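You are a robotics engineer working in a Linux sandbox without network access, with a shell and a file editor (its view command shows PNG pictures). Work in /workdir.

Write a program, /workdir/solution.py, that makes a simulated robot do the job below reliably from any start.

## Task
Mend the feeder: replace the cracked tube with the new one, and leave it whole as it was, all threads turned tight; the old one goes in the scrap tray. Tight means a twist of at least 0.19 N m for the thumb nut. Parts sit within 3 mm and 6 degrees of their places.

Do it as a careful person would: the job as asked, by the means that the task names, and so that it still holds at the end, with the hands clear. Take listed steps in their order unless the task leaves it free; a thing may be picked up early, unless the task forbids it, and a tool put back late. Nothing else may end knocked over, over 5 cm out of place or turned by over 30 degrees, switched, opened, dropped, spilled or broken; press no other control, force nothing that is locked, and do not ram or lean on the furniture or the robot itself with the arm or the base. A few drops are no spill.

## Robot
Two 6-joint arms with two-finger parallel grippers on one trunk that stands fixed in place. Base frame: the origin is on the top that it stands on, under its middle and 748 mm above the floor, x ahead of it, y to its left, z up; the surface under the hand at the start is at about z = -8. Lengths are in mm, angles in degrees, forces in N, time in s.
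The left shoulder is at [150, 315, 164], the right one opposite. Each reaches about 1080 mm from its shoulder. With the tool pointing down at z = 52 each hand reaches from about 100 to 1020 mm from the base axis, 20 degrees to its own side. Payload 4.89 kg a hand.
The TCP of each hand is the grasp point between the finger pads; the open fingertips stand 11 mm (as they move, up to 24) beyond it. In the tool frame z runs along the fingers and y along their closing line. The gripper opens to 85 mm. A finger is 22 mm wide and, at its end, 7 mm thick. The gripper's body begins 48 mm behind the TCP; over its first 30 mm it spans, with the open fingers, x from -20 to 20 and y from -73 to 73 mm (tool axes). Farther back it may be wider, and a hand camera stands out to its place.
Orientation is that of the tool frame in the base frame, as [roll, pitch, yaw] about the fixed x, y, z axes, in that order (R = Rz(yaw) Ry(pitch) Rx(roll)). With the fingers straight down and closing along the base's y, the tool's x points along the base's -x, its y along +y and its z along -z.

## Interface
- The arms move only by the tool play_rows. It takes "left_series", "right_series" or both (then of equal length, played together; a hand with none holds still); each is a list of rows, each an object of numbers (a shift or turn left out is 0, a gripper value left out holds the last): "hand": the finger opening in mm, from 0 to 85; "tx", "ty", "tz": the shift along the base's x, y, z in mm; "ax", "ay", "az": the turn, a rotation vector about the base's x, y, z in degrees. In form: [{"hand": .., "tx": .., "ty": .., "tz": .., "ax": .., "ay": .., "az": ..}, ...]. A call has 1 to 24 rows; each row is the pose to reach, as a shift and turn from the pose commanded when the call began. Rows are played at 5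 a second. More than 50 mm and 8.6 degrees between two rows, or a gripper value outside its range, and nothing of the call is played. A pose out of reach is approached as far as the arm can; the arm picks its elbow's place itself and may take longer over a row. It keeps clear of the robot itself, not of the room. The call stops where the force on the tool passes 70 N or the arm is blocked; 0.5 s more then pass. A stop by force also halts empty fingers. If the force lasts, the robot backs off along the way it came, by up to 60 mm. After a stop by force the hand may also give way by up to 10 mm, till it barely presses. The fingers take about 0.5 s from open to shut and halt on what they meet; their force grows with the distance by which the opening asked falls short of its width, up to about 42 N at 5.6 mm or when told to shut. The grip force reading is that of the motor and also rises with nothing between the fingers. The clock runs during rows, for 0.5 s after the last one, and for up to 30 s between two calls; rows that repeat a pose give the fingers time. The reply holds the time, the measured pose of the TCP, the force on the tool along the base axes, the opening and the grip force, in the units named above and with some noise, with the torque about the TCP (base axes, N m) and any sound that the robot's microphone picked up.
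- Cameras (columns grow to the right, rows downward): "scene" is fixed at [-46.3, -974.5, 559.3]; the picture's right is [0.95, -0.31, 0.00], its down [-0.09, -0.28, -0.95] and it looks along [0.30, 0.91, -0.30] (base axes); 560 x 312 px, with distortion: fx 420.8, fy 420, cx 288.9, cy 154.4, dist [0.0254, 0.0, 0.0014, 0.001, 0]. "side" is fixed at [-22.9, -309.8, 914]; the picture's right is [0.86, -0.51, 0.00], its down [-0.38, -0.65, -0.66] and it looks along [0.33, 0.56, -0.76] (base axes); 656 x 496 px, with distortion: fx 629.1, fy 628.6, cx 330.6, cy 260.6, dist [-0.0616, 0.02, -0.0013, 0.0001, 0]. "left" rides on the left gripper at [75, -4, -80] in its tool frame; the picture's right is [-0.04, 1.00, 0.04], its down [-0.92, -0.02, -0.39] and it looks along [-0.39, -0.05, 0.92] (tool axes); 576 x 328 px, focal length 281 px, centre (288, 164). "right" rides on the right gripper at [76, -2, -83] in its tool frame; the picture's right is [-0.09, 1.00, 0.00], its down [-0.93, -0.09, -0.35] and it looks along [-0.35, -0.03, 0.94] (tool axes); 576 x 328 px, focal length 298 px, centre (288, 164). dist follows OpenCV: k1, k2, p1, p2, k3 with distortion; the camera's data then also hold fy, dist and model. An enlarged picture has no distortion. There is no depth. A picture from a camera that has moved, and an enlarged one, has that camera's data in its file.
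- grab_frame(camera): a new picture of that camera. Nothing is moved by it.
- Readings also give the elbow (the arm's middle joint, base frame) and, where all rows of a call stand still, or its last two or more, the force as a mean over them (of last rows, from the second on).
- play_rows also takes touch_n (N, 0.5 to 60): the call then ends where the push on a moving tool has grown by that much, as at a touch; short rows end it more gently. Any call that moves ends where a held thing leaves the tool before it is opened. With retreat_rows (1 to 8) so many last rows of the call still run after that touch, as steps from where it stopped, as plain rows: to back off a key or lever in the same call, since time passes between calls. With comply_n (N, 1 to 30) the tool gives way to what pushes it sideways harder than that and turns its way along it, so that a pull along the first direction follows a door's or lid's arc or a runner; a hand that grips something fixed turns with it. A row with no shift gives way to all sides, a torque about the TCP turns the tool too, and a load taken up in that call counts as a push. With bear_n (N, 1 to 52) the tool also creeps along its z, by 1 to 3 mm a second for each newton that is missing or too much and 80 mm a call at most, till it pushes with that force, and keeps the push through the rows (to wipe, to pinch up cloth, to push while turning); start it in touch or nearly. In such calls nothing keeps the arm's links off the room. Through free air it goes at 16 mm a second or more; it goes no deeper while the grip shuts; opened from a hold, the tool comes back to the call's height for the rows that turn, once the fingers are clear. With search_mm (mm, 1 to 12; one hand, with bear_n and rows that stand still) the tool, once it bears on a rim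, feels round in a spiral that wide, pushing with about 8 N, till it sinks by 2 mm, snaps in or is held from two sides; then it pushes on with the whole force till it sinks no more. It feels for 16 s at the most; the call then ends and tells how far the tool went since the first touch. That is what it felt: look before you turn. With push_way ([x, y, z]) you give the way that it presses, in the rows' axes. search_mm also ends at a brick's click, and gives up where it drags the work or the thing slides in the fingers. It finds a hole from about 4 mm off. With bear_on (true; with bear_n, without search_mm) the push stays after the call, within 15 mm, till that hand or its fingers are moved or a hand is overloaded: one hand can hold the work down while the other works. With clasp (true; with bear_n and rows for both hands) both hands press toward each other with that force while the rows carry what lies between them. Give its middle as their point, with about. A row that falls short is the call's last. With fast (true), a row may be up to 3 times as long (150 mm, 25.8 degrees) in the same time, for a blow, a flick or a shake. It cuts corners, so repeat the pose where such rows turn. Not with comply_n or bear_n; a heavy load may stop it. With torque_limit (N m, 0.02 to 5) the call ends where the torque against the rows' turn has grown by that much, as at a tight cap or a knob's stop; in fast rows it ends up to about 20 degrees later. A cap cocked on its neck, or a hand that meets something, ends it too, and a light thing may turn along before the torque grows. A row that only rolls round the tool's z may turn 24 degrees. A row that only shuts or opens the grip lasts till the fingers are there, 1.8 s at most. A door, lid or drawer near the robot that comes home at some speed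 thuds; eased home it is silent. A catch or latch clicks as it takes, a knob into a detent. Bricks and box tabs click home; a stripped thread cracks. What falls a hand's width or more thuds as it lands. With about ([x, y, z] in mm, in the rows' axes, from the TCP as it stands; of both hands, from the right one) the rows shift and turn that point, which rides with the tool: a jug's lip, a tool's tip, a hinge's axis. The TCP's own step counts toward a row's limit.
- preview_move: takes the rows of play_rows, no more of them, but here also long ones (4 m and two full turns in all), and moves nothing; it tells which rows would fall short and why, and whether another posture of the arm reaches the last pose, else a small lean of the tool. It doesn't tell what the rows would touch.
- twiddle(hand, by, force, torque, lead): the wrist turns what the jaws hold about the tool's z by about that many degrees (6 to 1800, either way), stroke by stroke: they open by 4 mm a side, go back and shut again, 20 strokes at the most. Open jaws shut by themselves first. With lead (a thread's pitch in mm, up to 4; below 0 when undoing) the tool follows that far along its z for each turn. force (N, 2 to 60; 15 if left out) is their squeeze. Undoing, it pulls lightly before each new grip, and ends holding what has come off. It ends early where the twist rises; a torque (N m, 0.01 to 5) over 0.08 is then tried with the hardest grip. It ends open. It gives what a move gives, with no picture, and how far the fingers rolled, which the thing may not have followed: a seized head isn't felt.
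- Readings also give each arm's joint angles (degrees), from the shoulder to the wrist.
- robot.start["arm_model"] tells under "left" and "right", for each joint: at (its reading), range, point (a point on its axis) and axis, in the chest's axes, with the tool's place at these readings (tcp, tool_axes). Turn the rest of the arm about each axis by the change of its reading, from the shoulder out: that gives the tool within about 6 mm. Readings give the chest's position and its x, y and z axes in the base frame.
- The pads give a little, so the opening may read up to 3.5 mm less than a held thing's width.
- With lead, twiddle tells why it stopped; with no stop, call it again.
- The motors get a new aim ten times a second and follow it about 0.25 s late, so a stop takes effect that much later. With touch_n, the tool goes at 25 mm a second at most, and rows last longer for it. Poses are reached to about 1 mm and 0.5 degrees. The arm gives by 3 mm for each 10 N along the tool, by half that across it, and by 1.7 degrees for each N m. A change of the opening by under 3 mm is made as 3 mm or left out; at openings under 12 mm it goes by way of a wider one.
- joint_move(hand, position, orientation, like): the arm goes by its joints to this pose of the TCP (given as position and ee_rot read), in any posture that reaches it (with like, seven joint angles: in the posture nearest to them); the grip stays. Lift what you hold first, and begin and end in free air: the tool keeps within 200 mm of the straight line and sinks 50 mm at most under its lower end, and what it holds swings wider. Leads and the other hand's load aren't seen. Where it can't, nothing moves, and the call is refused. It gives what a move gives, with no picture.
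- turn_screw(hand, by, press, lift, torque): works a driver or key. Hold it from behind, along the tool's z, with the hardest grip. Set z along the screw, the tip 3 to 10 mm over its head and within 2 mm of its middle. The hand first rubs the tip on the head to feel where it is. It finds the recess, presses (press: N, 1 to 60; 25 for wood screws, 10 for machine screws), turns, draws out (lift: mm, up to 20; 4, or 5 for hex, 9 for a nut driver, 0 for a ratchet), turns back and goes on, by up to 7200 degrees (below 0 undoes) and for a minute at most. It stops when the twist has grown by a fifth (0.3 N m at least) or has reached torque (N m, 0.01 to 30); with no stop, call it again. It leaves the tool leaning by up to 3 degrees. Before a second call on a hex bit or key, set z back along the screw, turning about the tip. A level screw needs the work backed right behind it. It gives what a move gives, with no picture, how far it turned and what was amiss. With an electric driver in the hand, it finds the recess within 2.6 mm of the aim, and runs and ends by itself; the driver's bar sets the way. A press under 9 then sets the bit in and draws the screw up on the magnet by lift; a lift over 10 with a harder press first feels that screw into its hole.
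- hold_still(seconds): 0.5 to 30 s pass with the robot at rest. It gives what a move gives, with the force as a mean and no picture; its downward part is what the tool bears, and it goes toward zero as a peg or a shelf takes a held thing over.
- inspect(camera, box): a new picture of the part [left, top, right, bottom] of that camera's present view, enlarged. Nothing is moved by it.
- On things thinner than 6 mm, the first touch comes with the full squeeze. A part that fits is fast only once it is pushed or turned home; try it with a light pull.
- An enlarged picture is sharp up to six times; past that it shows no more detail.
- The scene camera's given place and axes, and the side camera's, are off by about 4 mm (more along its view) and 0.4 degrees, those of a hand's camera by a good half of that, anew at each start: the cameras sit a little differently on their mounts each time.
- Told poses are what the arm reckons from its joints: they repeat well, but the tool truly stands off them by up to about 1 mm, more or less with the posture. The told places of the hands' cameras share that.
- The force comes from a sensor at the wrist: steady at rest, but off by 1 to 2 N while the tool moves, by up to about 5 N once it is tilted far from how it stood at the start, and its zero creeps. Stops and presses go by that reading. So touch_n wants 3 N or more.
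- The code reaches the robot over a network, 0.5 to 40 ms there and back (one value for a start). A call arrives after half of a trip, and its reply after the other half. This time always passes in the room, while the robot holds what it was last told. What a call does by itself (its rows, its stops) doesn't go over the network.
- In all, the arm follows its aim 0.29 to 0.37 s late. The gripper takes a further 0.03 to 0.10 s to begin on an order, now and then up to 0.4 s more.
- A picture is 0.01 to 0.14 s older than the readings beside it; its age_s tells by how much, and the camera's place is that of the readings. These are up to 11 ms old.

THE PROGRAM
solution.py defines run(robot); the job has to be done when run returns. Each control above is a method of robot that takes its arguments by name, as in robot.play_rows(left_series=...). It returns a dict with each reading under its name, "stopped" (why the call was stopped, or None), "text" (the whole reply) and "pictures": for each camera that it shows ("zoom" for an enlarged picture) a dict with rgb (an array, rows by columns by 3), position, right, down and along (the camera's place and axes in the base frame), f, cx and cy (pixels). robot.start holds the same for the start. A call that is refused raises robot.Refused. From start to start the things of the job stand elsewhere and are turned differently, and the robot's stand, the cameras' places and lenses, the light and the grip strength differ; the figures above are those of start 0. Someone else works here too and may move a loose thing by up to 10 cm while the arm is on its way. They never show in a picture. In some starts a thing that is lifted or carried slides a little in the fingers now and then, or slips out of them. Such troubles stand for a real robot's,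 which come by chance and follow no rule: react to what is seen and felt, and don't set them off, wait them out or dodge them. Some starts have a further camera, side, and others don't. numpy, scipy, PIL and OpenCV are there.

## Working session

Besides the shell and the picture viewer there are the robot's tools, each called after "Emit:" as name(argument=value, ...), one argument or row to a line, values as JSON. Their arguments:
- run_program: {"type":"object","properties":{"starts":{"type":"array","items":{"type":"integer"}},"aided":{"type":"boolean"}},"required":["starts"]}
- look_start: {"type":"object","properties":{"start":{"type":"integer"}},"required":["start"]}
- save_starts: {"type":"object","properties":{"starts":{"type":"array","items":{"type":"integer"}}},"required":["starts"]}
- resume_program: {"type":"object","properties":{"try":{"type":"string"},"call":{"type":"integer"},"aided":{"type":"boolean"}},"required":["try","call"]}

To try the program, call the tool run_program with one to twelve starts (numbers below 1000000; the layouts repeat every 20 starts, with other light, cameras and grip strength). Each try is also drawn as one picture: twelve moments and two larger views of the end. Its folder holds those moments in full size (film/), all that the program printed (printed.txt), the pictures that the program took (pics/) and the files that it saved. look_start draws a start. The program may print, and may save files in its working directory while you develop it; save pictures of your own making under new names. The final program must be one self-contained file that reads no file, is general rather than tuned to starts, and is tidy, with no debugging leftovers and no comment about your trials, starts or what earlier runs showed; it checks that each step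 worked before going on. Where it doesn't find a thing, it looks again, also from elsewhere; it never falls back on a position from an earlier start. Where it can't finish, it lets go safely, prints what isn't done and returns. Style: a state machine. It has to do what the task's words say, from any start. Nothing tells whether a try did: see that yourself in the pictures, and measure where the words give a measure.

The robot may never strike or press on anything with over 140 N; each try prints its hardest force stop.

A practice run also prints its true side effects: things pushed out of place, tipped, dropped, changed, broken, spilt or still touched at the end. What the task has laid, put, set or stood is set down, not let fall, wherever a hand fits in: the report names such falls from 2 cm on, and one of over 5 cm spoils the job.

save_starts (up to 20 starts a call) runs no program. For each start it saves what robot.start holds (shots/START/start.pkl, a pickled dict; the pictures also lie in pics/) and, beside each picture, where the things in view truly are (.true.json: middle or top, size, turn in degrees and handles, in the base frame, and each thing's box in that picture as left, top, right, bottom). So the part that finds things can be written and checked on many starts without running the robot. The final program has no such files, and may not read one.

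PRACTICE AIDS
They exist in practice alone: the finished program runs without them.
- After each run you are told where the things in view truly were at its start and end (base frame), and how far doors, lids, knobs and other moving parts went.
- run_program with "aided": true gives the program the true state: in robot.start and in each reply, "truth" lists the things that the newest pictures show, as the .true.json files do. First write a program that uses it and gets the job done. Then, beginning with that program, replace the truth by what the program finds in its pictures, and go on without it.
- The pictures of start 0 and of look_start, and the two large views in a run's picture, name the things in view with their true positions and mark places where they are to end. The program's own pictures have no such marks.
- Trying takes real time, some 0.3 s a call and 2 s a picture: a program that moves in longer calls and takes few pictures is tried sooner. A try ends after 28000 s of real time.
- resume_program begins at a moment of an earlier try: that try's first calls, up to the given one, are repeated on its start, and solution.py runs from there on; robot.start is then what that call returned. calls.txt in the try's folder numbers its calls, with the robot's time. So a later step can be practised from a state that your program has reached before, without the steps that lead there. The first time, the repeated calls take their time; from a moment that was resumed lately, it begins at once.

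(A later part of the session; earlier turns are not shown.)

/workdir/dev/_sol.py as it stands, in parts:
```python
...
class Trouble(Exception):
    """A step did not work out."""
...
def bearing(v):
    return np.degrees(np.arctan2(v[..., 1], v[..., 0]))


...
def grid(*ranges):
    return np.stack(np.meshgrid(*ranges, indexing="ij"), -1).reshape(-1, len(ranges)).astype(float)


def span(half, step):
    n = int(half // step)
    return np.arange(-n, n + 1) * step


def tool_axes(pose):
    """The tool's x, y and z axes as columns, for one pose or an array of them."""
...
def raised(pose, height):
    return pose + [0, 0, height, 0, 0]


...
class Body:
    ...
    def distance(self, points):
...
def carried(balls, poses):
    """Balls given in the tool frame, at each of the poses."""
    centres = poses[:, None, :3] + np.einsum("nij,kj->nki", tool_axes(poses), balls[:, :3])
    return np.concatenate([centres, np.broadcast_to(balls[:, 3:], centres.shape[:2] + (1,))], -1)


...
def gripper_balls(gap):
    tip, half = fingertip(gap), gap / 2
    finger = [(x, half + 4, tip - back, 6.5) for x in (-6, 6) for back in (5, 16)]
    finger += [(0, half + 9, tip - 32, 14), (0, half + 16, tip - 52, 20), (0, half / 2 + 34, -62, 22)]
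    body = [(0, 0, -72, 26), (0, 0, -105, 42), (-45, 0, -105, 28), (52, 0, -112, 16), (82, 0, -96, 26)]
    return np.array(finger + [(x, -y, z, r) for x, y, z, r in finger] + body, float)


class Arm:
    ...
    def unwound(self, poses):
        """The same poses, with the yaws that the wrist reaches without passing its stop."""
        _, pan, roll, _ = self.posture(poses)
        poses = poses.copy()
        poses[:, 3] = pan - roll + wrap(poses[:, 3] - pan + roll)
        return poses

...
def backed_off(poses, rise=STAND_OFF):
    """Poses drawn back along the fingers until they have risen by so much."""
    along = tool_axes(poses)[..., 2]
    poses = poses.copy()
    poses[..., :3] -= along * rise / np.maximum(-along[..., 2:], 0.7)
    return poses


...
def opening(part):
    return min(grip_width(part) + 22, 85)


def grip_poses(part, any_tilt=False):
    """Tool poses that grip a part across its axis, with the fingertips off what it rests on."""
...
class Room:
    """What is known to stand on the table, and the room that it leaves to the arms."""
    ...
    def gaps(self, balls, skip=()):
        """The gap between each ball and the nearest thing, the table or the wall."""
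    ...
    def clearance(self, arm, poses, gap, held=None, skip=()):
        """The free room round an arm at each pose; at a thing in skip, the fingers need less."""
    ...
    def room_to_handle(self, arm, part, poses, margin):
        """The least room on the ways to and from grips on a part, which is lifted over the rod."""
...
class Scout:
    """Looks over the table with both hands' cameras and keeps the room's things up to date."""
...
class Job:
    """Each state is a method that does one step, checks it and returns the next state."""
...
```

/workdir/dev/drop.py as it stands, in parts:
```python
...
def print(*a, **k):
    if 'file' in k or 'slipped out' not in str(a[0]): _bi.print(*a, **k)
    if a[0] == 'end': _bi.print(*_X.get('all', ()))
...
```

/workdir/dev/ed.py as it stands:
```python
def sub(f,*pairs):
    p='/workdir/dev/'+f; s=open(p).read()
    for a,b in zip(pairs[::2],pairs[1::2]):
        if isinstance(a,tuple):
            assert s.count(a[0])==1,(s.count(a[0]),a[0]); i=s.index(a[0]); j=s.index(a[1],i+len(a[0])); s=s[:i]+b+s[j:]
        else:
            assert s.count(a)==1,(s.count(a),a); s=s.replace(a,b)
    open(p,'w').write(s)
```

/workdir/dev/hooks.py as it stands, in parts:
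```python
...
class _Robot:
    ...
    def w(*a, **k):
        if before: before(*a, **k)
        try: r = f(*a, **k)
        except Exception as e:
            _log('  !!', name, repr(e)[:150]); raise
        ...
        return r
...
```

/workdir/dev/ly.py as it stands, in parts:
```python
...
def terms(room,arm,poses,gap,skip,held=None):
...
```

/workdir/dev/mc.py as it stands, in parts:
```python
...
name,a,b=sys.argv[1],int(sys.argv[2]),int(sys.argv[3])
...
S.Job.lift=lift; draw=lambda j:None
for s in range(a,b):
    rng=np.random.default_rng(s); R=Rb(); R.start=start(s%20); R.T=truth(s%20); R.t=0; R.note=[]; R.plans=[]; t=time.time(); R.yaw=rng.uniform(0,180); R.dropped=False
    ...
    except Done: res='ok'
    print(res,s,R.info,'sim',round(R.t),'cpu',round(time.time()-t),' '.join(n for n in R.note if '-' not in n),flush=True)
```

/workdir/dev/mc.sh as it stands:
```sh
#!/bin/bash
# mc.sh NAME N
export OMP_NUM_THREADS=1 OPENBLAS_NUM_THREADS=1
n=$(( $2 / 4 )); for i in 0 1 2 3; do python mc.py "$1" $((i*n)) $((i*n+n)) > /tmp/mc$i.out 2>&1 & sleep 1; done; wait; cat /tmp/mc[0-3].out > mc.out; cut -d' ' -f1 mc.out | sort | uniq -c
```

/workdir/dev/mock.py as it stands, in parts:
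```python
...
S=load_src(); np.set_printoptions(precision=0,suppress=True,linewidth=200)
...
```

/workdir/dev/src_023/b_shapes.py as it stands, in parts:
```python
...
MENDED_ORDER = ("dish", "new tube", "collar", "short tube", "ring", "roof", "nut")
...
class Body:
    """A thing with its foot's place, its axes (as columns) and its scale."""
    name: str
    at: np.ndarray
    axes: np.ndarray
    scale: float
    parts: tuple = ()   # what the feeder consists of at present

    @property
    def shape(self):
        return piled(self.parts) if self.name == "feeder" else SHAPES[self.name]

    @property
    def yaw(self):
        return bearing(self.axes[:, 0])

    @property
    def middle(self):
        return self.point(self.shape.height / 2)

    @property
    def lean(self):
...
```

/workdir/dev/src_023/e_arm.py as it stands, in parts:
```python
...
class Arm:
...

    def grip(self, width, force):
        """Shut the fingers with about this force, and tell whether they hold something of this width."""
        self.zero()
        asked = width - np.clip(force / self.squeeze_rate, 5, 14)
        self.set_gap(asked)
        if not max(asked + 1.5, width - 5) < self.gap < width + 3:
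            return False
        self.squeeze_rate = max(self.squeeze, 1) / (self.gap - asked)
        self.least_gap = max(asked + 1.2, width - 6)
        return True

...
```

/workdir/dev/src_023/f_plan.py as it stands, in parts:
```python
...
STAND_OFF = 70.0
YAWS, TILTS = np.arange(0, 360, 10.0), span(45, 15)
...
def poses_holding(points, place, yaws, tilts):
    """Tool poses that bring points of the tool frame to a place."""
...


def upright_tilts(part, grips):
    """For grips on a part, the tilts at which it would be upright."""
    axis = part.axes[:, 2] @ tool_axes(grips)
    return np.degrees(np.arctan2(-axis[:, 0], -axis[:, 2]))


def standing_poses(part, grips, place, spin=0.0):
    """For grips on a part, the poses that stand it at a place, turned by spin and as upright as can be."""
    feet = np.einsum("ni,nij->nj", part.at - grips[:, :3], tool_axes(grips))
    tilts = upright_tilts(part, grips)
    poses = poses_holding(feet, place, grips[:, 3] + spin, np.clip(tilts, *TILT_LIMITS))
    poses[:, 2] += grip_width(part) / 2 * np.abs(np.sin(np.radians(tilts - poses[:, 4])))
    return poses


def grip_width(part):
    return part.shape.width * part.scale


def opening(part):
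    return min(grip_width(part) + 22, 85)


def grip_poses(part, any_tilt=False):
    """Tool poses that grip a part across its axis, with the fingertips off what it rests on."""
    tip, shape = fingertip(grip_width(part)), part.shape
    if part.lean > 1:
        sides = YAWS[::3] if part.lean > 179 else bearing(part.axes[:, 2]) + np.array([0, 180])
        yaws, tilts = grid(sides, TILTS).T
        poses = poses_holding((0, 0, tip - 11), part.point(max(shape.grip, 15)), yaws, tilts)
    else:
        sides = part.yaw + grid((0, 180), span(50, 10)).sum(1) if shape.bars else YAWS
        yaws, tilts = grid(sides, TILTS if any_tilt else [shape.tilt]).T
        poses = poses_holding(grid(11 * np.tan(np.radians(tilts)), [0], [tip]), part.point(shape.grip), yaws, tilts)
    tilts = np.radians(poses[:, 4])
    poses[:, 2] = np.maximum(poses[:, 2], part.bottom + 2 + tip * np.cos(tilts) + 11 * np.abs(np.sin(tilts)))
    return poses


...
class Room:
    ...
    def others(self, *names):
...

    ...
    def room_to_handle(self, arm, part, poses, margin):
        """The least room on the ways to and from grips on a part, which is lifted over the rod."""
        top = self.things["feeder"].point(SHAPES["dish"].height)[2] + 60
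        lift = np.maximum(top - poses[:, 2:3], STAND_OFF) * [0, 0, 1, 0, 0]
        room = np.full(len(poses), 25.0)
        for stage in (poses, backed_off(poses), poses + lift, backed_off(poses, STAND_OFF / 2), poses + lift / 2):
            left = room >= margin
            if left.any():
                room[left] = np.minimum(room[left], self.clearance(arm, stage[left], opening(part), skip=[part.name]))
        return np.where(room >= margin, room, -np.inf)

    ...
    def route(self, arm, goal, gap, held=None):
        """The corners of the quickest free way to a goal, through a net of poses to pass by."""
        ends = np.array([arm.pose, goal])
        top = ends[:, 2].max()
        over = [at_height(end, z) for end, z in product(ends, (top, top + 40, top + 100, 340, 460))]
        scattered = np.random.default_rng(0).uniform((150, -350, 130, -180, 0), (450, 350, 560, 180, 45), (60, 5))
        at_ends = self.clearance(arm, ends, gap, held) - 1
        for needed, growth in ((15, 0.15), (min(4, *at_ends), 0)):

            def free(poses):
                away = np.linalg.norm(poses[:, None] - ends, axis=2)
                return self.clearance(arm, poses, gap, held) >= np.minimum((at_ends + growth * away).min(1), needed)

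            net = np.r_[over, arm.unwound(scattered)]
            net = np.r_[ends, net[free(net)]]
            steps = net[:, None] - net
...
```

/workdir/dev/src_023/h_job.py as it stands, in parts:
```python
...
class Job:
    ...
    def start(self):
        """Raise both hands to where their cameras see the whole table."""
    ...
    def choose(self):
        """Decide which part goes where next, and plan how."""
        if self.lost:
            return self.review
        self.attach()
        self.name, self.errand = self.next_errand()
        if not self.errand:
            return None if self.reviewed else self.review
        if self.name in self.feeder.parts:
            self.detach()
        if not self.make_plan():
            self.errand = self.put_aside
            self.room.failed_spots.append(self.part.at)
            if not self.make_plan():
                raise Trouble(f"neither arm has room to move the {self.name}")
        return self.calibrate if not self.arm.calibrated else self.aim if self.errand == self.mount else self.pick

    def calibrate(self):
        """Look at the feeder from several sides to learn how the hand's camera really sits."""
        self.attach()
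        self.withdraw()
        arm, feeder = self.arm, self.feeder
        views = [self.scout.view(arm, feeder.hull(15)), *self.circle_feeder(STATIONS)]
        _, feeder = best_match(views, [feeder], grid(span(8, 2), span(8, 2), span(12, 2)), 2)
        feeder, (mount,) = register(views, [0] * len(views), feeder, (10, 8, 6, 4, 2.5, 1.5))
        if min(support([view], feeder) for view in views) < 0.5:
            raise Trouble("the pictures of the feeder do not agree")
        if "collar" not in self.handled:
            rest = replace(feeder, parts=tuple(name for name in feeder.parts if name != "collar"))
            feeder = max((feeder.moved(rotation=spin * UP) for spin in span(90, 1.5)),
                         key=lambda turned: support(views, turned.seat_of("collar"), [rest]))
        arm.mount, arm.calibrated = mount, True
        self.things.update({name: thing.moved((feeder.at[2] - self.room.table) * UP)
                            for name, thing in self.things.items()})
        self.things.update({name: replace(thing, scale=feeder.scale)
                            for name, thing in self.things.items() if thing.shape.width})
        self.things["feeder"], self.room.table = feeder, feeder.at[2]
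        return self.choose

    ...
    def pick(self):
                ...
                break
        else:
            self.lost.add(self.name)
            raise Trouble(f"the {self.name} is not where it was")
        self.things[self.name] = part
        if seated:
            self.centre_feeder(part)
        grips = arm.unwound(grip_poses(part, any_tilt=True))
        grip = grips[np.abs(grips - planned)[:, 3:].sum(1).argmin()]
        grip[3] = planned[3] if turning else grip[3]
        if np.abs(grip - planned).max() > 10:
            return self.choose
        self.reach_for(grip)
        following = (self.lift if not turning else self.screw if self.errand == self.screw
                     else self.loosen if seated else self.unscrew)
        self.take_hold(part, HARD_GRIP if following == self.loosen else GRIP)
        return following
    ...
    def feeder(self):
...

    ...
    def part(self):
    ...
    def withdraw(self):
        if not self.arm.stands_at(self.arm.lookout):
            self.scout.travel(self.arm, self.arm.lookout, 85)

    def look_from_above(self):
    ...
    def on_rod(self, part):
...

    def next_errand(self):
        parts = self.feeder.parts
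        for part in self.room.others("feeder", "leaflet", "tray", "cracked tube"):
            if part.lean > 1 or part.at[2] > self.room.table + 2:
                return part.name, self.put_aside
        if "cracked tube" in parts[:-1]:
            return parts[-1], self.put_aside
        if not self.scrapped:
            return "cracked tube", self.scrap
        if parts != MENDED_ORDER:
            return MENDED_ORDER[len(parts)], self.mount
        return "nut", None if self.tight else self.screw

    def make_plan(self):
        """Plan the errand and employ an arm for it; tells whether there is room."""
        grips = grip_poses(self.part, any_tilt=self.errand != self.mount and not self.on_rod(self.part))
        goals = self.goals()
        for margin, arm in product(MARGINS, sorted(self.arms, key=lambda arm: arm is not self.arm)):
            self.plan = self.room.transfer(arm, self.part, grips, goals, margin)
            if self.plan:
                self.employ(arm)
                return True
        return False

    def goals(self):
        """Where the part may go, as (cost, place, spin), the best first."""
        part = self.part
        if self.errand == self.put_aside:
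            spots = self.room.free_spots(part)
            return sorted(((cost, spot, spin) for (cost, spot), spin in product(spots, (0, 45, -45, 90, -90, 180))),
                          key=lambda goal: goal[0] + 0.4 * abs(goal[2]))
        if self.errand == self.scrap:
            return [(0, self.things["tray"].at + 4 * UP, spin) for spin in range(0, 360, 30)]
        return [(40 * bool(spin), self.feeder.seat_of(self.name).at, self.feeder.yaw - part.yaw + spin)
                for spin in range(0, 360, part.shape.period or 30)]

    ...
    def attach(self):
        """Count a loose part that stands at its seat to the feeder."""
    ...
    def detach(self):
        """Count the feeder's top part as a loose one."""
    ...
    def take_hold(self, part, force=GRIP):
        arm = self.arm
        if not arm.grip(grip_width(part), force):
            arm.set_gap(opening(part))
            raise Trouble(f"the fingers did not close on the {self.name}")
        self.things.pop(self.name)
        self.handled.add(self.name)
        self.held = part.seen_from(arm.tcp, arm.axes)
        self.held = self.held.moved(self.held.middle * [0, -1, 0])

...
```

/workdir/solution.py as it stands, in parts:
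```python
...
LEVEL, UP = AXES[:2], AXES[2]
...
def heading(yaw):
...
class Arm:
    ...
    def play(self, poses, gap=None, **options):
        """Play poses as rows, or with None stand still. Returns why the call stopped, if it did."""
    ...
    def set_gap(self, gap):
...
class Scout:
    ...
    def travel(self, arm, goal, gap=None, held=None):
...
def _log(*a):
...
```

```bash
cd /workdir/dev; cat > /tmp/e.py <<'E'
import sys; sys.path.insert(0,'/workdir/dev')
from ed import sub
sub('src/b_shapes.py','''    parts: tuple = ()   # what the feeder consists of at present
''','''    parts: tuple = ()   # what the feeder consists of at present
    by_ends: bool = False  # whether it lies where it can only be gripped by its ends
''')
sub('src/f_plan.py','''    axis = part.axes[:, 2] @ tool_axes(grips)
    return np.degrees(np.arctan2(-axis[:, 0], -axis[:, 2]))
''','''    axis = part.axes[:, 2] @ tool_axes(grips)
    return np.degrees(np.arctan2(-axis[:, 0], -axis[:, 2])) * (not part.by_ends)
''','''    poses[:, 2] += grip_width(part) / 2 * np.abs(np.sin(np.radians(tilts - poses[:, 4])))
''','''    leans = 90 if part.by_ends else np.abs(tilts - poses[:, 4])
    poses[:, 2] += part.shape.width * part.scale / 2 * np.sin(np.radians(leans))
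''','''    return part.shape.width * part.scale
''','''    return (part.shape.height if part.by_ends else part.shape.width) * part.scale
''','''    return min(grip_width(part) + 22, 85)''','''    return min(grip_width(part) + (12 if part.lies else 22), 85)''',
'''        sides = YAWS[::3] if part.lean > 179 else bearing(part.axes[:, 2]) + np.array([0, 180])
        yaws, tilts = grid(sides, TILTS).T
        poses = poses_holding((0, 0, tip - 11), part.point(max(shape.grip, 15)), yaws, tilts)
''','''        sides = YAWS[::3] if part.lean > 179 else bearing(part.axes[:, 2]) + np.array([0, 180]) + 90 * part.by_ends
        yaws, tilts = grid(sides, span(45, 5)).T
        point = part.middle if part.by_ends else part.point(max(shape.grip, 15))
        poses = poses_holding((0, 0, tip - 11), point, yaws, tilts)
''')
sub('src/b_shapes.py','''    @property
    def bottom(self):''','''    @property
    def lies(self):
        return 60 < self.lean < 120

    @property
    def bottom(self):''')
sub('src/h_job.py',('''        self.name, self.errand = self.next_errand()''','''    def calibrate'''),'''        for self.name, self.errand in self.errands():
            if not self.errand:
                return None if self.reviewed else self.review
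            if self.name in self.feeder.parts:
                self.detach()
            if self.make_plan() or self.plan_detour():
                return self.calibrate if not self.arm.calibrated else self.aim if self.errand == self.mount else self.pick
        raise Trouble(f"neither arm has room to move the {self.name}")

''',('''    def next_errand(self):''','''    def make_plan'''),'''    def errands(self):
        """What may be done next, as (part, errand); a fallen part can wait while it holds nothing up."""
        fallen = [part for part in self.room.others("feeder", "leaflet", "tray", "cracked tube")
                  if part.lean > 1 or part.at[2] > self.room.table + 2]
        name, errand = self.next_step()
        held_up = any(part.name == name or self.on_rod(part) for part in fallen)
        return [(part.name, self.put_aside) for part in fallen] + [(name, errand)] * (not held_up)

    def next_step(self):
        parts = self.feeder.parts
        if "cracked tube" in parts[:-1]:
            return parts[-1], self.put_aside
        if not self.scrapped:
            return "cracked tube", self.scrap
        if parts != MENDED_ORDER:
            return MENDED_ORDER[len(parts)], self.mount
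        return "nut", None if self.tight else self.screw

''','''    def goals(self):''','''    def plan_detour(self):
        """Plan to bring the part to some other place first."""
        part, self.errand = self.part, self.put_aside
        self.room.failed_spots.append(part.at)
        self.things[self.name] = replace(part, by_ends=part.lies)
        if not self.make_plan():
            self.things[self.name] = part
        return bool(self.plan)

    def goals(self):''')
E
python /tmp/e.py; sed -i 's/^S.Scout.find_again=.*/S.Scout.find_again=lambda s,n:None; S.Job.found_on_rod=lambda j,n:False/' mc.py; sed -i 's/\$2 \/ 4/$2 \/ 2/; s/in 0 1 2 3/in 0 1/; s/mc\[0-3\]/mc[01]/' mc.sh; time ./mc.sh nut 200;  grep FAIL mc.out | sed 's/ sim.*//; s/FAIL //' | sort -k2.3n | paste - - | head -50
```

```text
     49 FAIL
    151 ok
35 r40 at[264. 161.] ax-55 fee11	43 r43 at[ 373. -168.] ax-74 fee12
126 r45 at[356.  47.] ax-111 fee12	106 r46 at[357.  46.] ax139 fee12
66 r46 at[267.  17.] ax159 fee12	80 r47 at[170. 132.] ax-83 fee11
98 r47 at[204. 202.] ax-144 fee12	46 r48 at[267.  14.] ax-114 fee12
64 r48 at[211. 127.] ax98 fee12	154 r49 at[265.  75.] ax-123 fee12
37 r49 at[ 236. -213.] ax148 fee12	54 r49 at[271.  59.] ax97 fee12
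60 r50 at[259. 155.] ax-80 fee11	16 r51 at[244. 166.] ax65 fee12
199 r51 at[334.  21.] ax129 fee12	105 r52 at[ 246. -109.] ax-93 fee12
156 r52 at[329. 146.] ax-88 fee12	55 r52 at[250. 152.] ax-109 fee11
175 r53 at[353. 163.] ax99 fee11	20 r53 at[252. 189.] ax57 fee11
139 r54 at[305. -74.] ax-108 fee12	191 r55 at[299. -31.] ax-164 fee12
59 r56 at[352. -42.] ax-100 fee12	94 r79 at[239.  50.] ax29 fee7
118 r80 at[237. 239.] ax-112 fee8 tra56	12 r80 at[264. -86.] ax36 fee8
18 r80 at[297. 196.] ax168 fee9	123 r82 at[ 388. -206.] ax95 fee10 new45
144 r86 at[312. 131.] ax-69 fee15	19 r86 at[381.  14.] ax-117 fee14 lea41
73 r88 at[313.  82.] ax19 fee16 new53	27 r92 at[ 319. -198.] ax-18 fee19 lea13
127 r93 at[ 311. -216.] ax-15 fee21 lea14	72 r94 at[217. -57.] ax168 fee22
92 r101 at[251.  75.] ax-63 fee29	77 r104 at[ 286. -268.] ax25 fee33
49 r111 at[ 193. -138.] ax124 fee38 new40	161 r123 at[96. 27.] ax-3 fee50
99 r137 at[265. 120.] ax131 tra9	119 r180 at[414. 128.] ax174 lea46
101 r181 at[ 63. -42.] ax39 	79 r183 at[269. 169.] ax-135 tra13
197 r187 at[ 449. -184.] ax26 lea17	10 r188 at[297. 416.] ax-15 tra11
194 r193 at[250. 284.] ax78 tra22	4 r198 at[421. 185.] ax94 lea53 tra33
81 r204 at[ 58. -75.] ax-14 	179 r205 at[445. 135.] ax-111 lea48
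82 r209 at[222. 277.] ax57 tra12	
real	8m48.908s
user	17m25.507s
sys	0m2.547s
```

```bash
cd /workdir/dev; cat > /tmp/e.py <<'E'
import sys; sys.path.insert(0,'/workdir/dev')
from ed import sub
sub('mc.py','''for s in range(a,b):''','''def why2(j):
    room=j.room; out=[]
    for be in (False,True):
        part=S.replace(j.things[name],by_ends=be); best=[]
        for arm in j.arms:
            P=arm.unwound(S.grip_poses(part)); c=room.room_to_handle(arm,part,P,-100); i=c.argmax(); best.append((c[i],arm,P[i:i+1]))
        c,arm,P=max(best,key=lambda b:b[0]); w=[]
        lift=np.maximum(j.rod_top+60-P[:,2:3],70)*[0,0,1,0,0]
        for k,st in enumerate((P,S.backed_off(P),P+lift,S.backed_off(P,35),P+lift/2)):
            H=S.carried(S.gripper_balls(S.opening(part)),st)[0]
            for t in room.others(name):
                d=t.distance(H[:,:3])-H[:,3]; w.append((d.min(),f'st{k} {t.name[:4]} ball{d.argmin()}'))
            g=room.gaps(H,[name]); w.append((g.min()+.01,f'st{k} any ball{g.argmin()}'))
            for q,x in terms(room,arm,st,S.opening(part),[name]).items():
                if q in 'jmos': w.append((x[0]+3,f'st{k} {q}'))
        out.append(f'{c:.0f} t{P[0,4]:.0f} ({min(w)[0]:.1f} {min(w)[1]})')
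    R.why=' | '.join(out)
sc1=S.Job.scrap
def scrap(j): r=sc1(j); why2(j); return r
S.Job.scrap=scrap
for s in ([int(x) for x in sys.argv[4:]] or range(a,b)):''','''    print(res,s,R.info,''','''    print(res,s,R.info,getattr(R,'why','') if res=='FAIL' else '',''')
E
python /tmp/e.py; F=($(grep FAIL mc.out | sort -k3.2n | awk '{print $2}')); export OMP_NUM_THREADS=1 OPENBLAS_NUM_THREADS=1; (python mc.py nut 0 0 ${F[@]:8:15} > /tmp/a.out &  sleep 1; python mc.py nut 0 0 ${F[@]:23} > /tmp/b.out; wait); cat /tmp/a.out /tmp/b.out | sed 's/ sim.*//; s/FAIL //'
```

```text
126 r45 at[356.  47.] ax-111 fee12 
127 r93 at[ 311. -216.] ax-15 fee21 lea14 -4 t15 (-1.6 st0 leaf ball7) | -37 t20 (-15.0 st0 leaf ball5)
139 r54 at[305. -74.] ax-108 fee12 -15 t-40 (-6.0 st0 feed ball0) | -12 t0 (-5.0 st0 feed ball9)
144 r86 at[312. 131.] ax-69 fee15 -14 t0 (-5.5 st0 feed ball0) | -2 t-5 (-1.7 st0 feed ball18)
154 r49 at[265.  75.] ax-123 fee12 -16 t-35 (-16.5 st0 j) | -16 t-5 (-6.5 st0 feed ball9)
156 r52 at[329. 146.] ax-88 fee12 -16 t-45 (-6.5 st0 feed ball0) | -14 t-25 (-5.6 st0 feed ball0)
16 r51 at[244. 166.] ax65 fee12 -16 t-45 (-6.5 st0 feed ball0) | -15 t-30 (-6.0 st0 feed ball7)
161 r123 at[96. 27.] ax-3 fee50 -7 t25 (-7.3 st4 m) | -17 t45 (-17.2 st4 m)
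175 r53 at[353. 163.] ax99 fee11 -10 t-45 (-3.9 st0 feed ball7) | -8 t15 (-3.0 st0 feed ball10)
179 r205 at[445. 135.] ax-111 lea48 -83 t15 (-59.2 st0 any ball16) | -inf t-45 (-58.6 st0 any ball5)
18 r80 at[297. 196.] ax168 fee9 -14 t-45 (-5.5 st0 feed ball2) | -16 t-45 (-6.5 st0 feed ball9)
19 r86 at[381.  14.] ax-117 fee14 lea41 -15 t0 (-6.2 st0 any ball18) | -10 t0 (-4.2 st0 feed ball7)
191 r55 at[299. -31.] ax-164 fee12 -15 t-45 (-6.0 st0 feed ball9) | -15 t30 (-6.0 st0 feed ball7)
194 r193 at[250. 284.] ax78 tra22 -24 t45 (-12.6 st0 roof ball18) | -6 t15 (-2.5 st0 tray ball0)
197 r187 at[ 449. -184.] ax26 lea17 -4 t35 (-1.8 st0 leaf ball7) | -27 t-30 (-10.9 st0 leaf ball9)
199 r51 at[334.  21.] ax129 fee12 -15 t-45 (-5.9 st0 feed ball7) | -10 t10 (-9.8 st1 any ball18)
20 r53 at[252. 189.] ax57 fee11 -12 t-40 (-4.8 st0 feed ball8) | -10 t-45 (-4.0 st0 feed ball2)
27 r92 at[ 319. -198.] ax-18 fee19 lea13 -7 t-5 (-7.5 st0 leaf ball16) | -42 t15 (-16.7 st0 leaf ball5)
35 r40 at[264. 161.] ax-55 fee11 -1 t-40 (-0.6 st0 feed ball9) | -8 t25 (-3.3 st0 feed ball7)
37 r49 at[ 236. -213.] ax148 fee12 -16 t-45 (-6.5 st0 feed ball0) | -6 t-5 (-6.2 st3 feed ball18)
4 r198 at[421. 185.] ax94 lea53 tra33 -inf t-45 (-83.1 st0 any ball13) | -82 t-10 (-59.3 st0 any ball18)
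43 r43 at[ 373. -168.] ax-74 fee12 
46 r48 at[267.  14.] ax-114 fee12 -3 t0 (-1.4 st0 feed ball7) | -16 t-45 (-6.5 st0 feed ball7)
49 r111 at[ 193. -138.] ax124 fee38 new40 
54 r49 at[271.  59.] ax97 fee12 -16 t-45 (-6.5 st0 feed ball0) | -10 t0 (-4.1 st0 feed ball0)
55 r52 at[250. 152.] ax-109 fee11 -13 t-45 (-5.4 st0 feed ball7) | -9 t30 (-3.7 st0 feed ball10)
59 r56 at[352. -42.] ax-100 fee12 -5 t5 (-2.0 st0 feed ball7) | -16 t-35 (-11.9 st1 leaf ball16)
60 r50 at[259. 155.] ax-80 fee11 -16 t-45 (-6.5 st0 feed ball0) | -7 t15 (-2.6 st0 feed ball3)
64 r48 at[211. 127.] ax98 fee12 -3 t10 (-1.3 st0 feed ball10) | -16 t-25 (-6.5 st0 feed ball7)
66 r46 at[267.  17.] ax159 fee12 -16 t-10 (-6.3 st0 feed ball1) | -3 t0 (-1.2 st0 feed ball7)
72 r94 at[217. -57.] ax168 fee22 -2 t0 (-0.9 st0 feed ball9) | -16 t0 (-6.3 st0 feed ball2)
73 r88 at[313.  82.] ax19 fee16 new53 -6 t0 (-2.2 st0 feed ball2) | -16 t-45 (-6.5 st0 feed ball2)
77 r104 at[ 286. -268.] ax25 fee33 
79 r183 at[269. 169.] ax-135 tra13 -28 t-45 (-22.0 st0 m) | -14 t5 (-5.5 st0 tray ball11)
80 r47 at[170. 132.] ax-83 fee11 -15 t-45 (-6.0 st0 feed ball7) | -7 t20 (-2.9 st0 feed ball10)
81 r204 at[ 58. -75.] ax-14  -7 t20 (-7.0 st0 m) | -13 t25 (-12.6 st0 m)
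82 r209 at[222. 277.] ax57 tra12 -14 t5 (-5.8 st0 tray ball4) | -27 t40 (-10.8 st0 tray ball4)
92 r101 at[251.  75.] ax-63 fee29 
94 r79 at[239.  50.] ax29 fee7 -13 t0 (-5.1 st0 feed ball7) | -5 t-40 (-1.9 st0 feed ball7)
98 r47 at[204. 202.] ax-144 fee12 -15 t25 (-6.0 st0 feed ball10) | -3 t0 (-1.2 st0 feed ball7)
99 r137 at[265. 120.] ax131 tra9 -21 t45 (-11.0 st0 feed ball18) | -23 t30 (-15.7 st1 any ball18)
```

```bash
cd /workdir/dev; cp src_023/f_plan.py src_023/b_shapes.py src/; cat > /tmp/e.py <<'E'
import sys; sys.path.insert(0,'/workdir/dev')
from ed import sub
sub('src/b_shapes.py','''    parts: tuple = ()   # what the feeder consists of at present
''','''    parts: tuple = ()     # what the feeder consists of at present
    wedged: bool = False  # whether it lies where it has to be gripped in any way that fits
''')
sub('src/f_plan.py','''    return np.degrees(np.arctan2(-axis[:, 0], -axis[:, 2]))
''','''    return grips[:, 4] if part.wedged else np.degrees(np.arctan2(-axis[:, 0], -axis[:, 2]))
''','''the tilts at which it would be upright."""''','''the tilts at which it would be upright; a wedged part is left as it lies."""''',
'''    poses[:, 2] += grip_width(part) / 2 * np.abs(np.sin(np.radians(tilts - poses[:, 4])))
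''','''    poses[:, 2] += grip_width(part) / 2 * np.abs(np.sin(np.radians(tilts - poses[:, 4] + part.lean * part.wedged)))
''','''def opening(part):
    return min(grip_width(part) + 22, 85)''','''def most_width(part):
    """A wedged part may lie between the pads from corner to corner."""
    return np.hypot(part.shape.width, part.shape.height * part.wedged) * part.scale


def opening(part):
    return min(most_width(part) + (6 if part.wedged else 22), 85)''',
'''    if part.lean > 1:
        sides''','''    if part.wedged:
        yaws, tilts, offsets = grid(YAWS, TILTS, (0, -5, 5)).T
        poses = poses_holding(grid(offsets, [0], [tip - 11]), part.middle, yaws, tilts)
    elif part.lean > 1:
        sides''')
sub('src/e_arm.py','''    def grip(self, width, force):
        """Shut the fingers with about this force, and tell whether they hold something of this width."""''','''    def grip(self, width, most_width, force):
        """Shut the fingers with about this force, and tell whether they hold something of such a width."""''','''< self.gap < width + 3:''','''< self.gap < most_width + 3:''')
sub('src/h_job.py','by_ends=part.lies','wedged=1 < part.lean < 179 and not self.on_rod(part)',
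'arm.grip(grip_width(part), force)','arm.grip(grip_width(part), most_width(part), force)',
'''        self.things[self.name] = part
        if seated:''','''        shifted = planned + np.r_[part.middle - self.part.middle, 0, 0]
        self.things[self.name] = part
        if seated:''','''grips[np.abs(grips - planned)[:, 3:].sum(1).argmin()]''','''grips[np.abs(grips - shifted).sum(1).argmin()]''')
sub('mc.py','by_ends=be','wedged=be','S.Scout.find_again=lambda s,n:None','S.Scout.find_again=lambda s,n:setattr(s.room,"depth",max(s.room.depth,s.things[n].at[0]+70))')
E
python /tmp/e.py; F=($(grep FAIL mc.out | awk '{print $2}')); echo ${F[@]} > /tmp/F; export OMP_NUM_THREADS=1 OPENBLAS_NUM_THREADS=1; (python mc.py nut 0 0 ${F[@]:0:25} > /tmp/a.out &  sleep 1; python mc.py nut 0 0 ${F[@]:25} > /tmp/b.out; wait); cat /tmp/a.out /tmp/b.out | grep FAIL | sed 's/ sim.*//; s/FAIL //';  cat /tmp/a.out /tmp/b.out | grep -v FAIL | sed 's/ at.* sim//' | paste - -
```

```text
10 r188 at[297. 416.] ax-15 tra11 -18 t-15 (-15.3 st1 any ball16) | -19 t45 (-7.1 st0 tray ball11)
27 r92 at[ 319. -198.] ax-18 fee19 lea13 -15 t15 (-15.3 st3 feed ball17) | -7 t15 (-6.7 st0 feed ball18)
43 r43 at[ 373. -168.] ax-74 fee12 
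92 r101 at[251.  75.] ax-63 fee29 
99 r137 at[265. 120.] ax131 tra9 -26 t30 (-10.3 st0 tray ball4) | -2 t-15 (-0.8 st0 tray ball2)
101 r181 at[ 63. -42.] ax39  -38 t45 (-37.6 st0 m) | -13 t-45 (-12.8 st4 m)
106 r46 at[357.  46.] ax139 fee12 
127 r93 at[ 311. -216.] ax-15 fee21 lea14 -3 t-15 (-1.3 st3 feed ball16) | -3 t15 (-3.4 st0 feed ball18)
175 r53 at[353. 163.] ax99 fee11 -11 t-30 (-4.3 st0 feed ball0) | -0 t15 (-0.1 st0 feed ball3)
199 r51 at[334.  21.] ax129 fee12 -11 t-30 (-4.3 st0 feed ball0) | -6 t15 (-2.6 st0 feed ball10)
ok 4 r198 28 cpu 2 l [0]	ok 12 r80 72 cpu 4 l cal5 l [90] l [15]
ok 16 r51 99 cpu 10 l r cal5 r [90] r [42]	ok 18 r80 93 cpu 4 l [90] l [60] l [0]
ok 19 r86 118 cpu 9 r r l cal5 l [90] l [15]	ok 20 r53 148 cpu 10 l l l l l [90] l [15]
ok 35 r40 82 cpu 11 l l [90] r cal5 r [15]	ok 37 r49 96 cpu 7 r l cal5 l [90] l [30]
ok 46 r48 72 cpu 5 l l [90] l [0]	ok 49 r111 66 cpu 4 r [90] r [0]
ok 54 r49 71 cpu 5 l l [90] l [15]	ok 55 r52 134 cpu 11 l l l l l [90] l [15]
ok 59 r56 79 cpu 5 r r [90] r [15]	ok 60 r50 116 cpu 7 l l [90] r cal5 r [60] r [15]
ok 64 r48 94 cpu 7 l r cal5 r [90] r [0]	ok 66 r46 96 cpu 7 l l [90] l [45] l [15]
ok 72 r94 61 cpu 4 r [90] r [15]	ok 73 r88 66 cpu 3 l [90] l [15]
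ok 77 r104 80 cpu 5 r [90] l cal5 l [30]	ok 79 r183 61 cpu 3 r [90] r [30]
ok 80 r47 119 cpu 9 l l l l [90] l [0]	ok 81 r204 62 cpu 3 l [90] l [0]
ok 82 r209 65 cpu 5 r cal5 r [90] l [15]	ok 94 r79 76 cpu 6 l l [90] l [30]
ok 98 r47 138 cpu 9 l r cal5 r [90] r [57] r [12]	ok 105 r52 101 cpu 6 r r [90] r [45] r [0]
ok 118 r80 104 cpu 6 r cal5 r [90] r [45] r [15]	ok 119 r180 34 cpu 2 r [15]
ok 123 r82 77 cpu 6 r r [90] r [15]	ok 126 r45 121 cpu 8 l l [90] r cal5 r [60] r [15]
ok 139 r54 135 cpu 8 r r r r r [90] r [30]	ok 144 r86 110 cpu 9 l l [90] r cal5 r [60] r [15]
ok 154 r49 74 cpu 6 l l [90] l [30]	ok 156 r52 142 cpu 11 l l l l l [90] l [15]
ok 161 r123 151 cpu 11 l l l l l [90] l [15]	ok 179 r205 34 cpu 2 r [30]
ok 191 r55 122 cpu 8 r r l cal5 l [90] l [15]	ok 194 r193 66 cpu 5 r cal5 r [90] r [30]
ok 197 r187 73 cpu 4 r [90] r [15]	
```

```bash
cd /workdir/dev; grep -h -E "^FAIL (43|92|106)" /tmp/a.out /tmp/b.out; python mc.py nut 92 93 | grep -v None | tail; python mc.py nut 92 93 | tail -4
```

```text
FAIL 43 r43 at[ 373. -168.] ax-74 fee12  sim 40 cpu 4 r r put_aside: no free way was fou
FAIL 92 r101 at[251.  75.] ax-63 fee29  sim 33 cpu 3 r [75] review: no free way was found 
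FAIL 106 r46 at[357.  46.] ax139 fee12  sim 42 cpu 4 l l put_aside: no free way was fou
   right nut (array([303., -14., 188.,  -0.,   0.]), array([285., 125.,  -2.]), 0)
   right nut (array([303., -14., 188., 150.,   0.]), array([285., 125.,  -2.]), 150)
   right nut (array([248.,  82.,  25., 117., -45.]), array([ 235., -150.,   -2.]), 117)
FAIL 92 r101 at[251.  75.] ax-63 fee29  sim 33 cpu 3 r [75] review: no free way was found 
   right nut (array([303., -14., 188.,  -0.,   0.]), array([285., 125.,  -2.]), 0)
   right nut (array([303., -14., 188., 150.,   0.]), array([285., 125.,  -2.]), 150)
   right nut (array([248.,  82.,  25., 117., -45.]), array([ 235., -150.,   -2.]), 117)
FAIL 92 r101 at[251.  75.] ax-63 fee29  sim 33 cpu 3 r [75] review: no free way was found 
```

```bash
cd /workdir/dev; cat > /tmp/e.py <<'E'
import sys; sys.path.insert(0,'/workdir/dev')
from ed import sub
sub('mc.py','''sc1=S.Job.scrap''','''rt=S.Room.route
def route(room,arm,goal,gap,held=None):
    try: return rt(room,arm,goal,gap,held)
    except S.Trouble:
        for e in (arm.pose,goal):
            P=np.array([S.raised(e,h) for h in range(0,200,15)]); print(e,gap,room.clearance(arm,P,gap,held)); print({k:round(x.min()) for k,x in terms(room,arm,P,gap,[]).items()})
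            P=np.array([S.backed_off(e,h) for h in range(0,120,15)]); print(' back',room.clearance(arm,P,gap,held))
        raise
S.Room.route=route
sc1=S.Job.scrap''')
E
python /tmp/e.py; python mc.py nut 0 0 43 92 106
```

```text
[ 377. -173.   61.  130.   30.] 24.56140350877193 [-1. -3. -6. -4.  3.  0.  0.  8. 22. 24. 28. 37. 48. 61.]
{'F': -3, 'L': 41, 'T': 233, 'p': 133, 'g': 5, 'j': 90, 'r': 115, 'm': 136, 'o': 352, 's': 159}
 back [-1. -3. -7. -0. 13. 30. 47. 52.]
[ 218. -144.   98.  130.   30.] 24.56140350877193 [37. 44. 53. 60. 66. 74. 82. 88. 94. 98. 98. 98. 98. 98.]
{'F': 37, 'L': 200, 'T': 191, 'p': 71, 'g': 45, 'j': 46, 'r': 141, 'm': 136, 'o': 398, 's': 88}
 back [37. 40. 48. 50. 55. 63. 68. 75.]
FAIL 43 r43 at[ 373. -168.] ax-74 fee12  sim 40 cpu 5 r r put_aside: no free way was fou
[196. -75.  75. 117. -60.] 85 [11.  1. -2. -2.  3. 13. 21. 31. 44. 58. 72. 79. 83. 86.]
{'F': -2, 'L': 198, 'T': 158, 'p': 95, 'g': 6, 'j': 152, 'r': 425, 'm': 18, 'o': 133, 's': 232}
 back [11. 11.  2. -3. -3. -2.  6. 16.]
[ 305. -230.  655.    0.  -14.] 85 [ 42.  17. -29. -52. -52. -52. -52. -52. -52. -52. -52. -52. -52. -52.]
{'F': 253, 'L': 375, 'T': 433, 'p': 202, 'g': 108, 'j': -56, 'r': 479, 'm': 136, 'o': 345, 's': 114}
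 back [ 42.  14. -52. -52. -52. -52. -52. -52.]
FAIL 92 r101 at[251.  75.] ax-63 fee29  sim 33 cpu 3 r [75] review: no free way was found 
[ 363.   44.   59. -200.   30.] 27.50877192982456 [-3. -5. -6. -7.  1.  3.  3.  3.  3.  3.  3.  3.  3.  3.]
{'F': -5, 'L': 26, 'T': 132, 'p': 148, 'g': 4, 'j': -1, 'r': -1, 'm': 156, 'o': 311, 's': 246}
 back [-3. -3. -3. -0.  1.  1.  1.  0.]
[ 354.  -67.   96. -200.   30.] 27.50877192982456 [25. 26. 26. 26. 26. 26. 26. 26. 26. 26. 26. 26. 26. 26.]
{'F': 57, 'L': 68, 'T': 215, 'p': 177, 'g': 33, 'j': 22, 'r': 22, 'm': 165, 'o': 286, 's': 255}
 back [25. 26. 25. 24. 24. 23. 22. 22.]
FAIL 106 r46 at[357.  46.] ax139 fee12  sim 42 cpu 4 l l put_aside: no free way was fou
```

```bash
cd /workdir/dev; cat > /tmp/e.py <<'E'
import sys; sys.path.insert(0,'/workdir/dev')
from ed import sub
sub('src/f_plan.py','''        for stage in (poses, backed_off(poses), poses + lift, backed_off(poses, STAND_OFF / 2), poses + lift / 2):
''','''        for stage in [backed_off(poses, rise) for rise in np.linspace(0, STAND_OFF, 4)] + list(
                np.linspace(poses + lift, poses, 8, endpoint=False)):
''','((15, 0.15), (min(4, *at_ends), 0))','((15, 0.15), (4, 0), (-2, 0))')
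sub('src/f_plan.py',('''        room = np.full(len(poses), 25.0)''','''            left = room'''),'''        approach = np.linspace(poses, backed_off(poses), 4)
        room = np.full(len(poses), 25.0)
        for stage in (*approach, *np.linspace(poses + lift, poses, 8, endpoint=False)):
''')
sub('src/h_job.py','''            self.scout.travel(self.arm, self.arm.lookout, 85)
''','''            self.scout.travel(self.arm, self.arm.lookout)
            self.arm.set_gap(85)
''')
E
python /tmp/e.py; python mc.py nut 0 0 43 92 106; time python mock.py 0
cat > drop2.py <<'E'


# ---- repeated forced drops of one part
_Y = dict(n=0, armed=True, rng=None, all=[])
_choose0, _put0, _review0 = Job.choose, Job.put_aside, Job.review
def _choose(j):
    t = j.things.get(WHAT)
    if t and not j.lost and not _Y['armed'] and t.lean < 1 and t.at[2] < j.room.table + 2:
        _log('RECOVERED'); _Y['all'].append('ok')
        if _Y['n'] >= DROPS: return _choose0(j) if FINISH and not _Y['all'].pop() == 0 else None
        _Y['armed'] = True; j.room.failed_grips.clear(); j.room.failed_spots.clear()
    if t and not j.lost and _Y['armed'] and _Y['n']:
        j.attach(); j.name, j.errand = WHAT, j.put_aside
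        if t.lean < 1 and j.make_plan(): return j.pick if j.arm.calibrated else j.calibrate
    return _choose0(j)
def _put(j):
    if j.name != WHAT or not _Y['armed'] or j.part.lean > 10: return _put0(j)
    if _Y['rng'] is None: _Y['rng'] = np.random.default_rng(int(abs(j.robot.start['pictures']['left']['f'] * 77)) + SEED)
    rng, arm = _Y['rng'], j.arm
    for _ in range(3000):
        p = np.r_[j.feeder.at + rng.uniform(*RADII) * heading(np.array(rng.uniform(0, 360))) + rng.uniform(*HEIGHTS) * UP, rng.uniform(0, 360), rng.uniform(-45, 45)]
        p = arm.unwound(p[None])
        if p[0, 0] > 150 and j.room.clearance(arm, p, arm.gap + 20, j.held)[0] > 10: break
    j.scout.travel(arm, p[0], held=j.held); arm.set_gap(arm.gap + 20); arm.play([None] * 8)
    _Y['n'] += 1; _Y['armed'] = False; _log('DROP', _Y['n'], p[0]); _Y['all'].append('D')
    raise Trouble(f"drop {_Y['n']}")
_choose.__name__, _put.__name__ = 'choose', 'put_aside'
Job.choose, Job.put_aside = _choose, _put
import builtins as _bi
def print(*a, **k):
    if 'file' in k or ': drop ' not in str(a[0]): _bi.print(*a, **k)
    if a[0] == 'end': _bi.print(*_Y['all'])
MOST_TROUBLES = 24
E
./build.sh dev; cat drop2.py >> ../solution.py; echo "SEED=0; WHAT='nut'; DROPS=5; FINISH=False; RADII=(45,130); HEIGHTS=(80,220)" >> ../solution.py
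```

```text
[ 377. -173.   61.  130.   30.] 24.56140350877193 [-1. -3. -6. -4.  3.  0.  0.  8. 22. 24. 28. 37. 48. 61.]
{'F': -3, 'L': 41, 'T': 233, 'p': 133, 'g': 5, 'j': 90, 'r': 115, 'm': 136, 'o': 352, 's': 159}
 back [-1. -3. -7. -0. 13. 30. 47. 52.]
[ 218. -144.   98.  130.   30.] 24.56140350877193 [37. 44. 53. 60. 66. 74. 82. 88. 94. 98. 98. 98. 98. 98.]
{'F': 37, 'L': 200, 'T': 191, 'p': 71, 'g': 45, 'j': 46, 'r': 141, 'm': 136, 'o': 398, 's': 88}
 back [37. 40. 48. 50. 55. 63. 68. 75.]
FAIL 43 r43 at[ 373. -168.] ax-74 fee12  sim 41 cpu 7 r r put_aside: no free way was fou
ok 92 r101 at[251.  75.] ax-63 fee29  sim 66 cpu 5 r [75] r [15]
[ 363.   44.   59. -200.   30.] 27.50877192982456 [-3. -5. -6. -7.  1.  3.  3.  3.  3.  3.  3.  3.  3.  3.]
{'F': -5, 'L': 26, 'T': 132, 'p': 148, 'g': 4, 'j': -1, 'r': -1, 'm': 156, 'o': 311, 's': 246}
 back [-3. -3. -3. -0.  1.  1.  1.  0.]
[ 354.  -67.   96. -200.   30.] 27.50877192982456 [25. 26. 26. 26. 26. 26. 26. 26. 26. 26. 26. 26. 26. 26.]
{'F': 57, 'L': 68, 'T': 215, 'p': 177, 'g': 33, 'j': 22, 'r': 22, 'm': 165, 'o': 286, 's': 255}
 back [25. 26. 25. 24. 24. 23. 22. 22.]
FAIL 106 r46 at[357.  46.] ax139 fee12  sim 42 cpu 7 l l put_aside: no free way was fou
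0 sim 311 cpu 10 l cal5 l l l l l l l l l l l l
1 sim 315 cpu 12 l cal5 l l l l l l l l l l l l
2 sim 312 cpu 12 l cal5 l l l l l l l l l l l l
3 sim 306 cpu 11 r cal5 r r r r r r r r r r r r
4 sim 345 cpu 11 l cal5 l l l l l l-cra r cal5 r r r r r r r
5 sim 312 cpu 10 r cal5 r r r r r r r r r r r r
6 sim 332 cpu 10 l cal5 l l l l l l l l l l l l
7 sim 337 cpu 9 r cal4 r r r r r r r r r r r r
8 sim 310 cpu 10 l cal5 l l l l l l-cra r-cra l-cra r-cra l l l l l l l
9 sim 307 cpu 10 r cal5 r r r r r r r r r r r r
10 sim 308 cpu 9 l cal4 l l l l l l l l l l l l
11 sim 311 cpu 10 r cal5 r r r r r r r r r r r r
12 sim 311 cpu 10 r cal5 r r r r r r r r r r r r
13 sim 311 cpu 12 l cal5 l l l l l l l l l l l l
14 sim 306 cpu 10 l cal5 l l l l l l l l l l l l
15 sim 310 cpu 11 l cal5 l l l l l l l l l l l l
16 sim 330 cpu 11 l cal5 l l l l l l l l l l l l
17 sim 315 cpu 10 r cal5 r r r r r r r r r r r r
18 sim 343 cpu 11 l cal5 l l l l l l l l l l l l
19 sim 303 cpu 10 r cal5 r r r r r r r r r r r r
1863 solution.py
real	3m28.325s
user	3m29.427s
sys	0m1.684s
```

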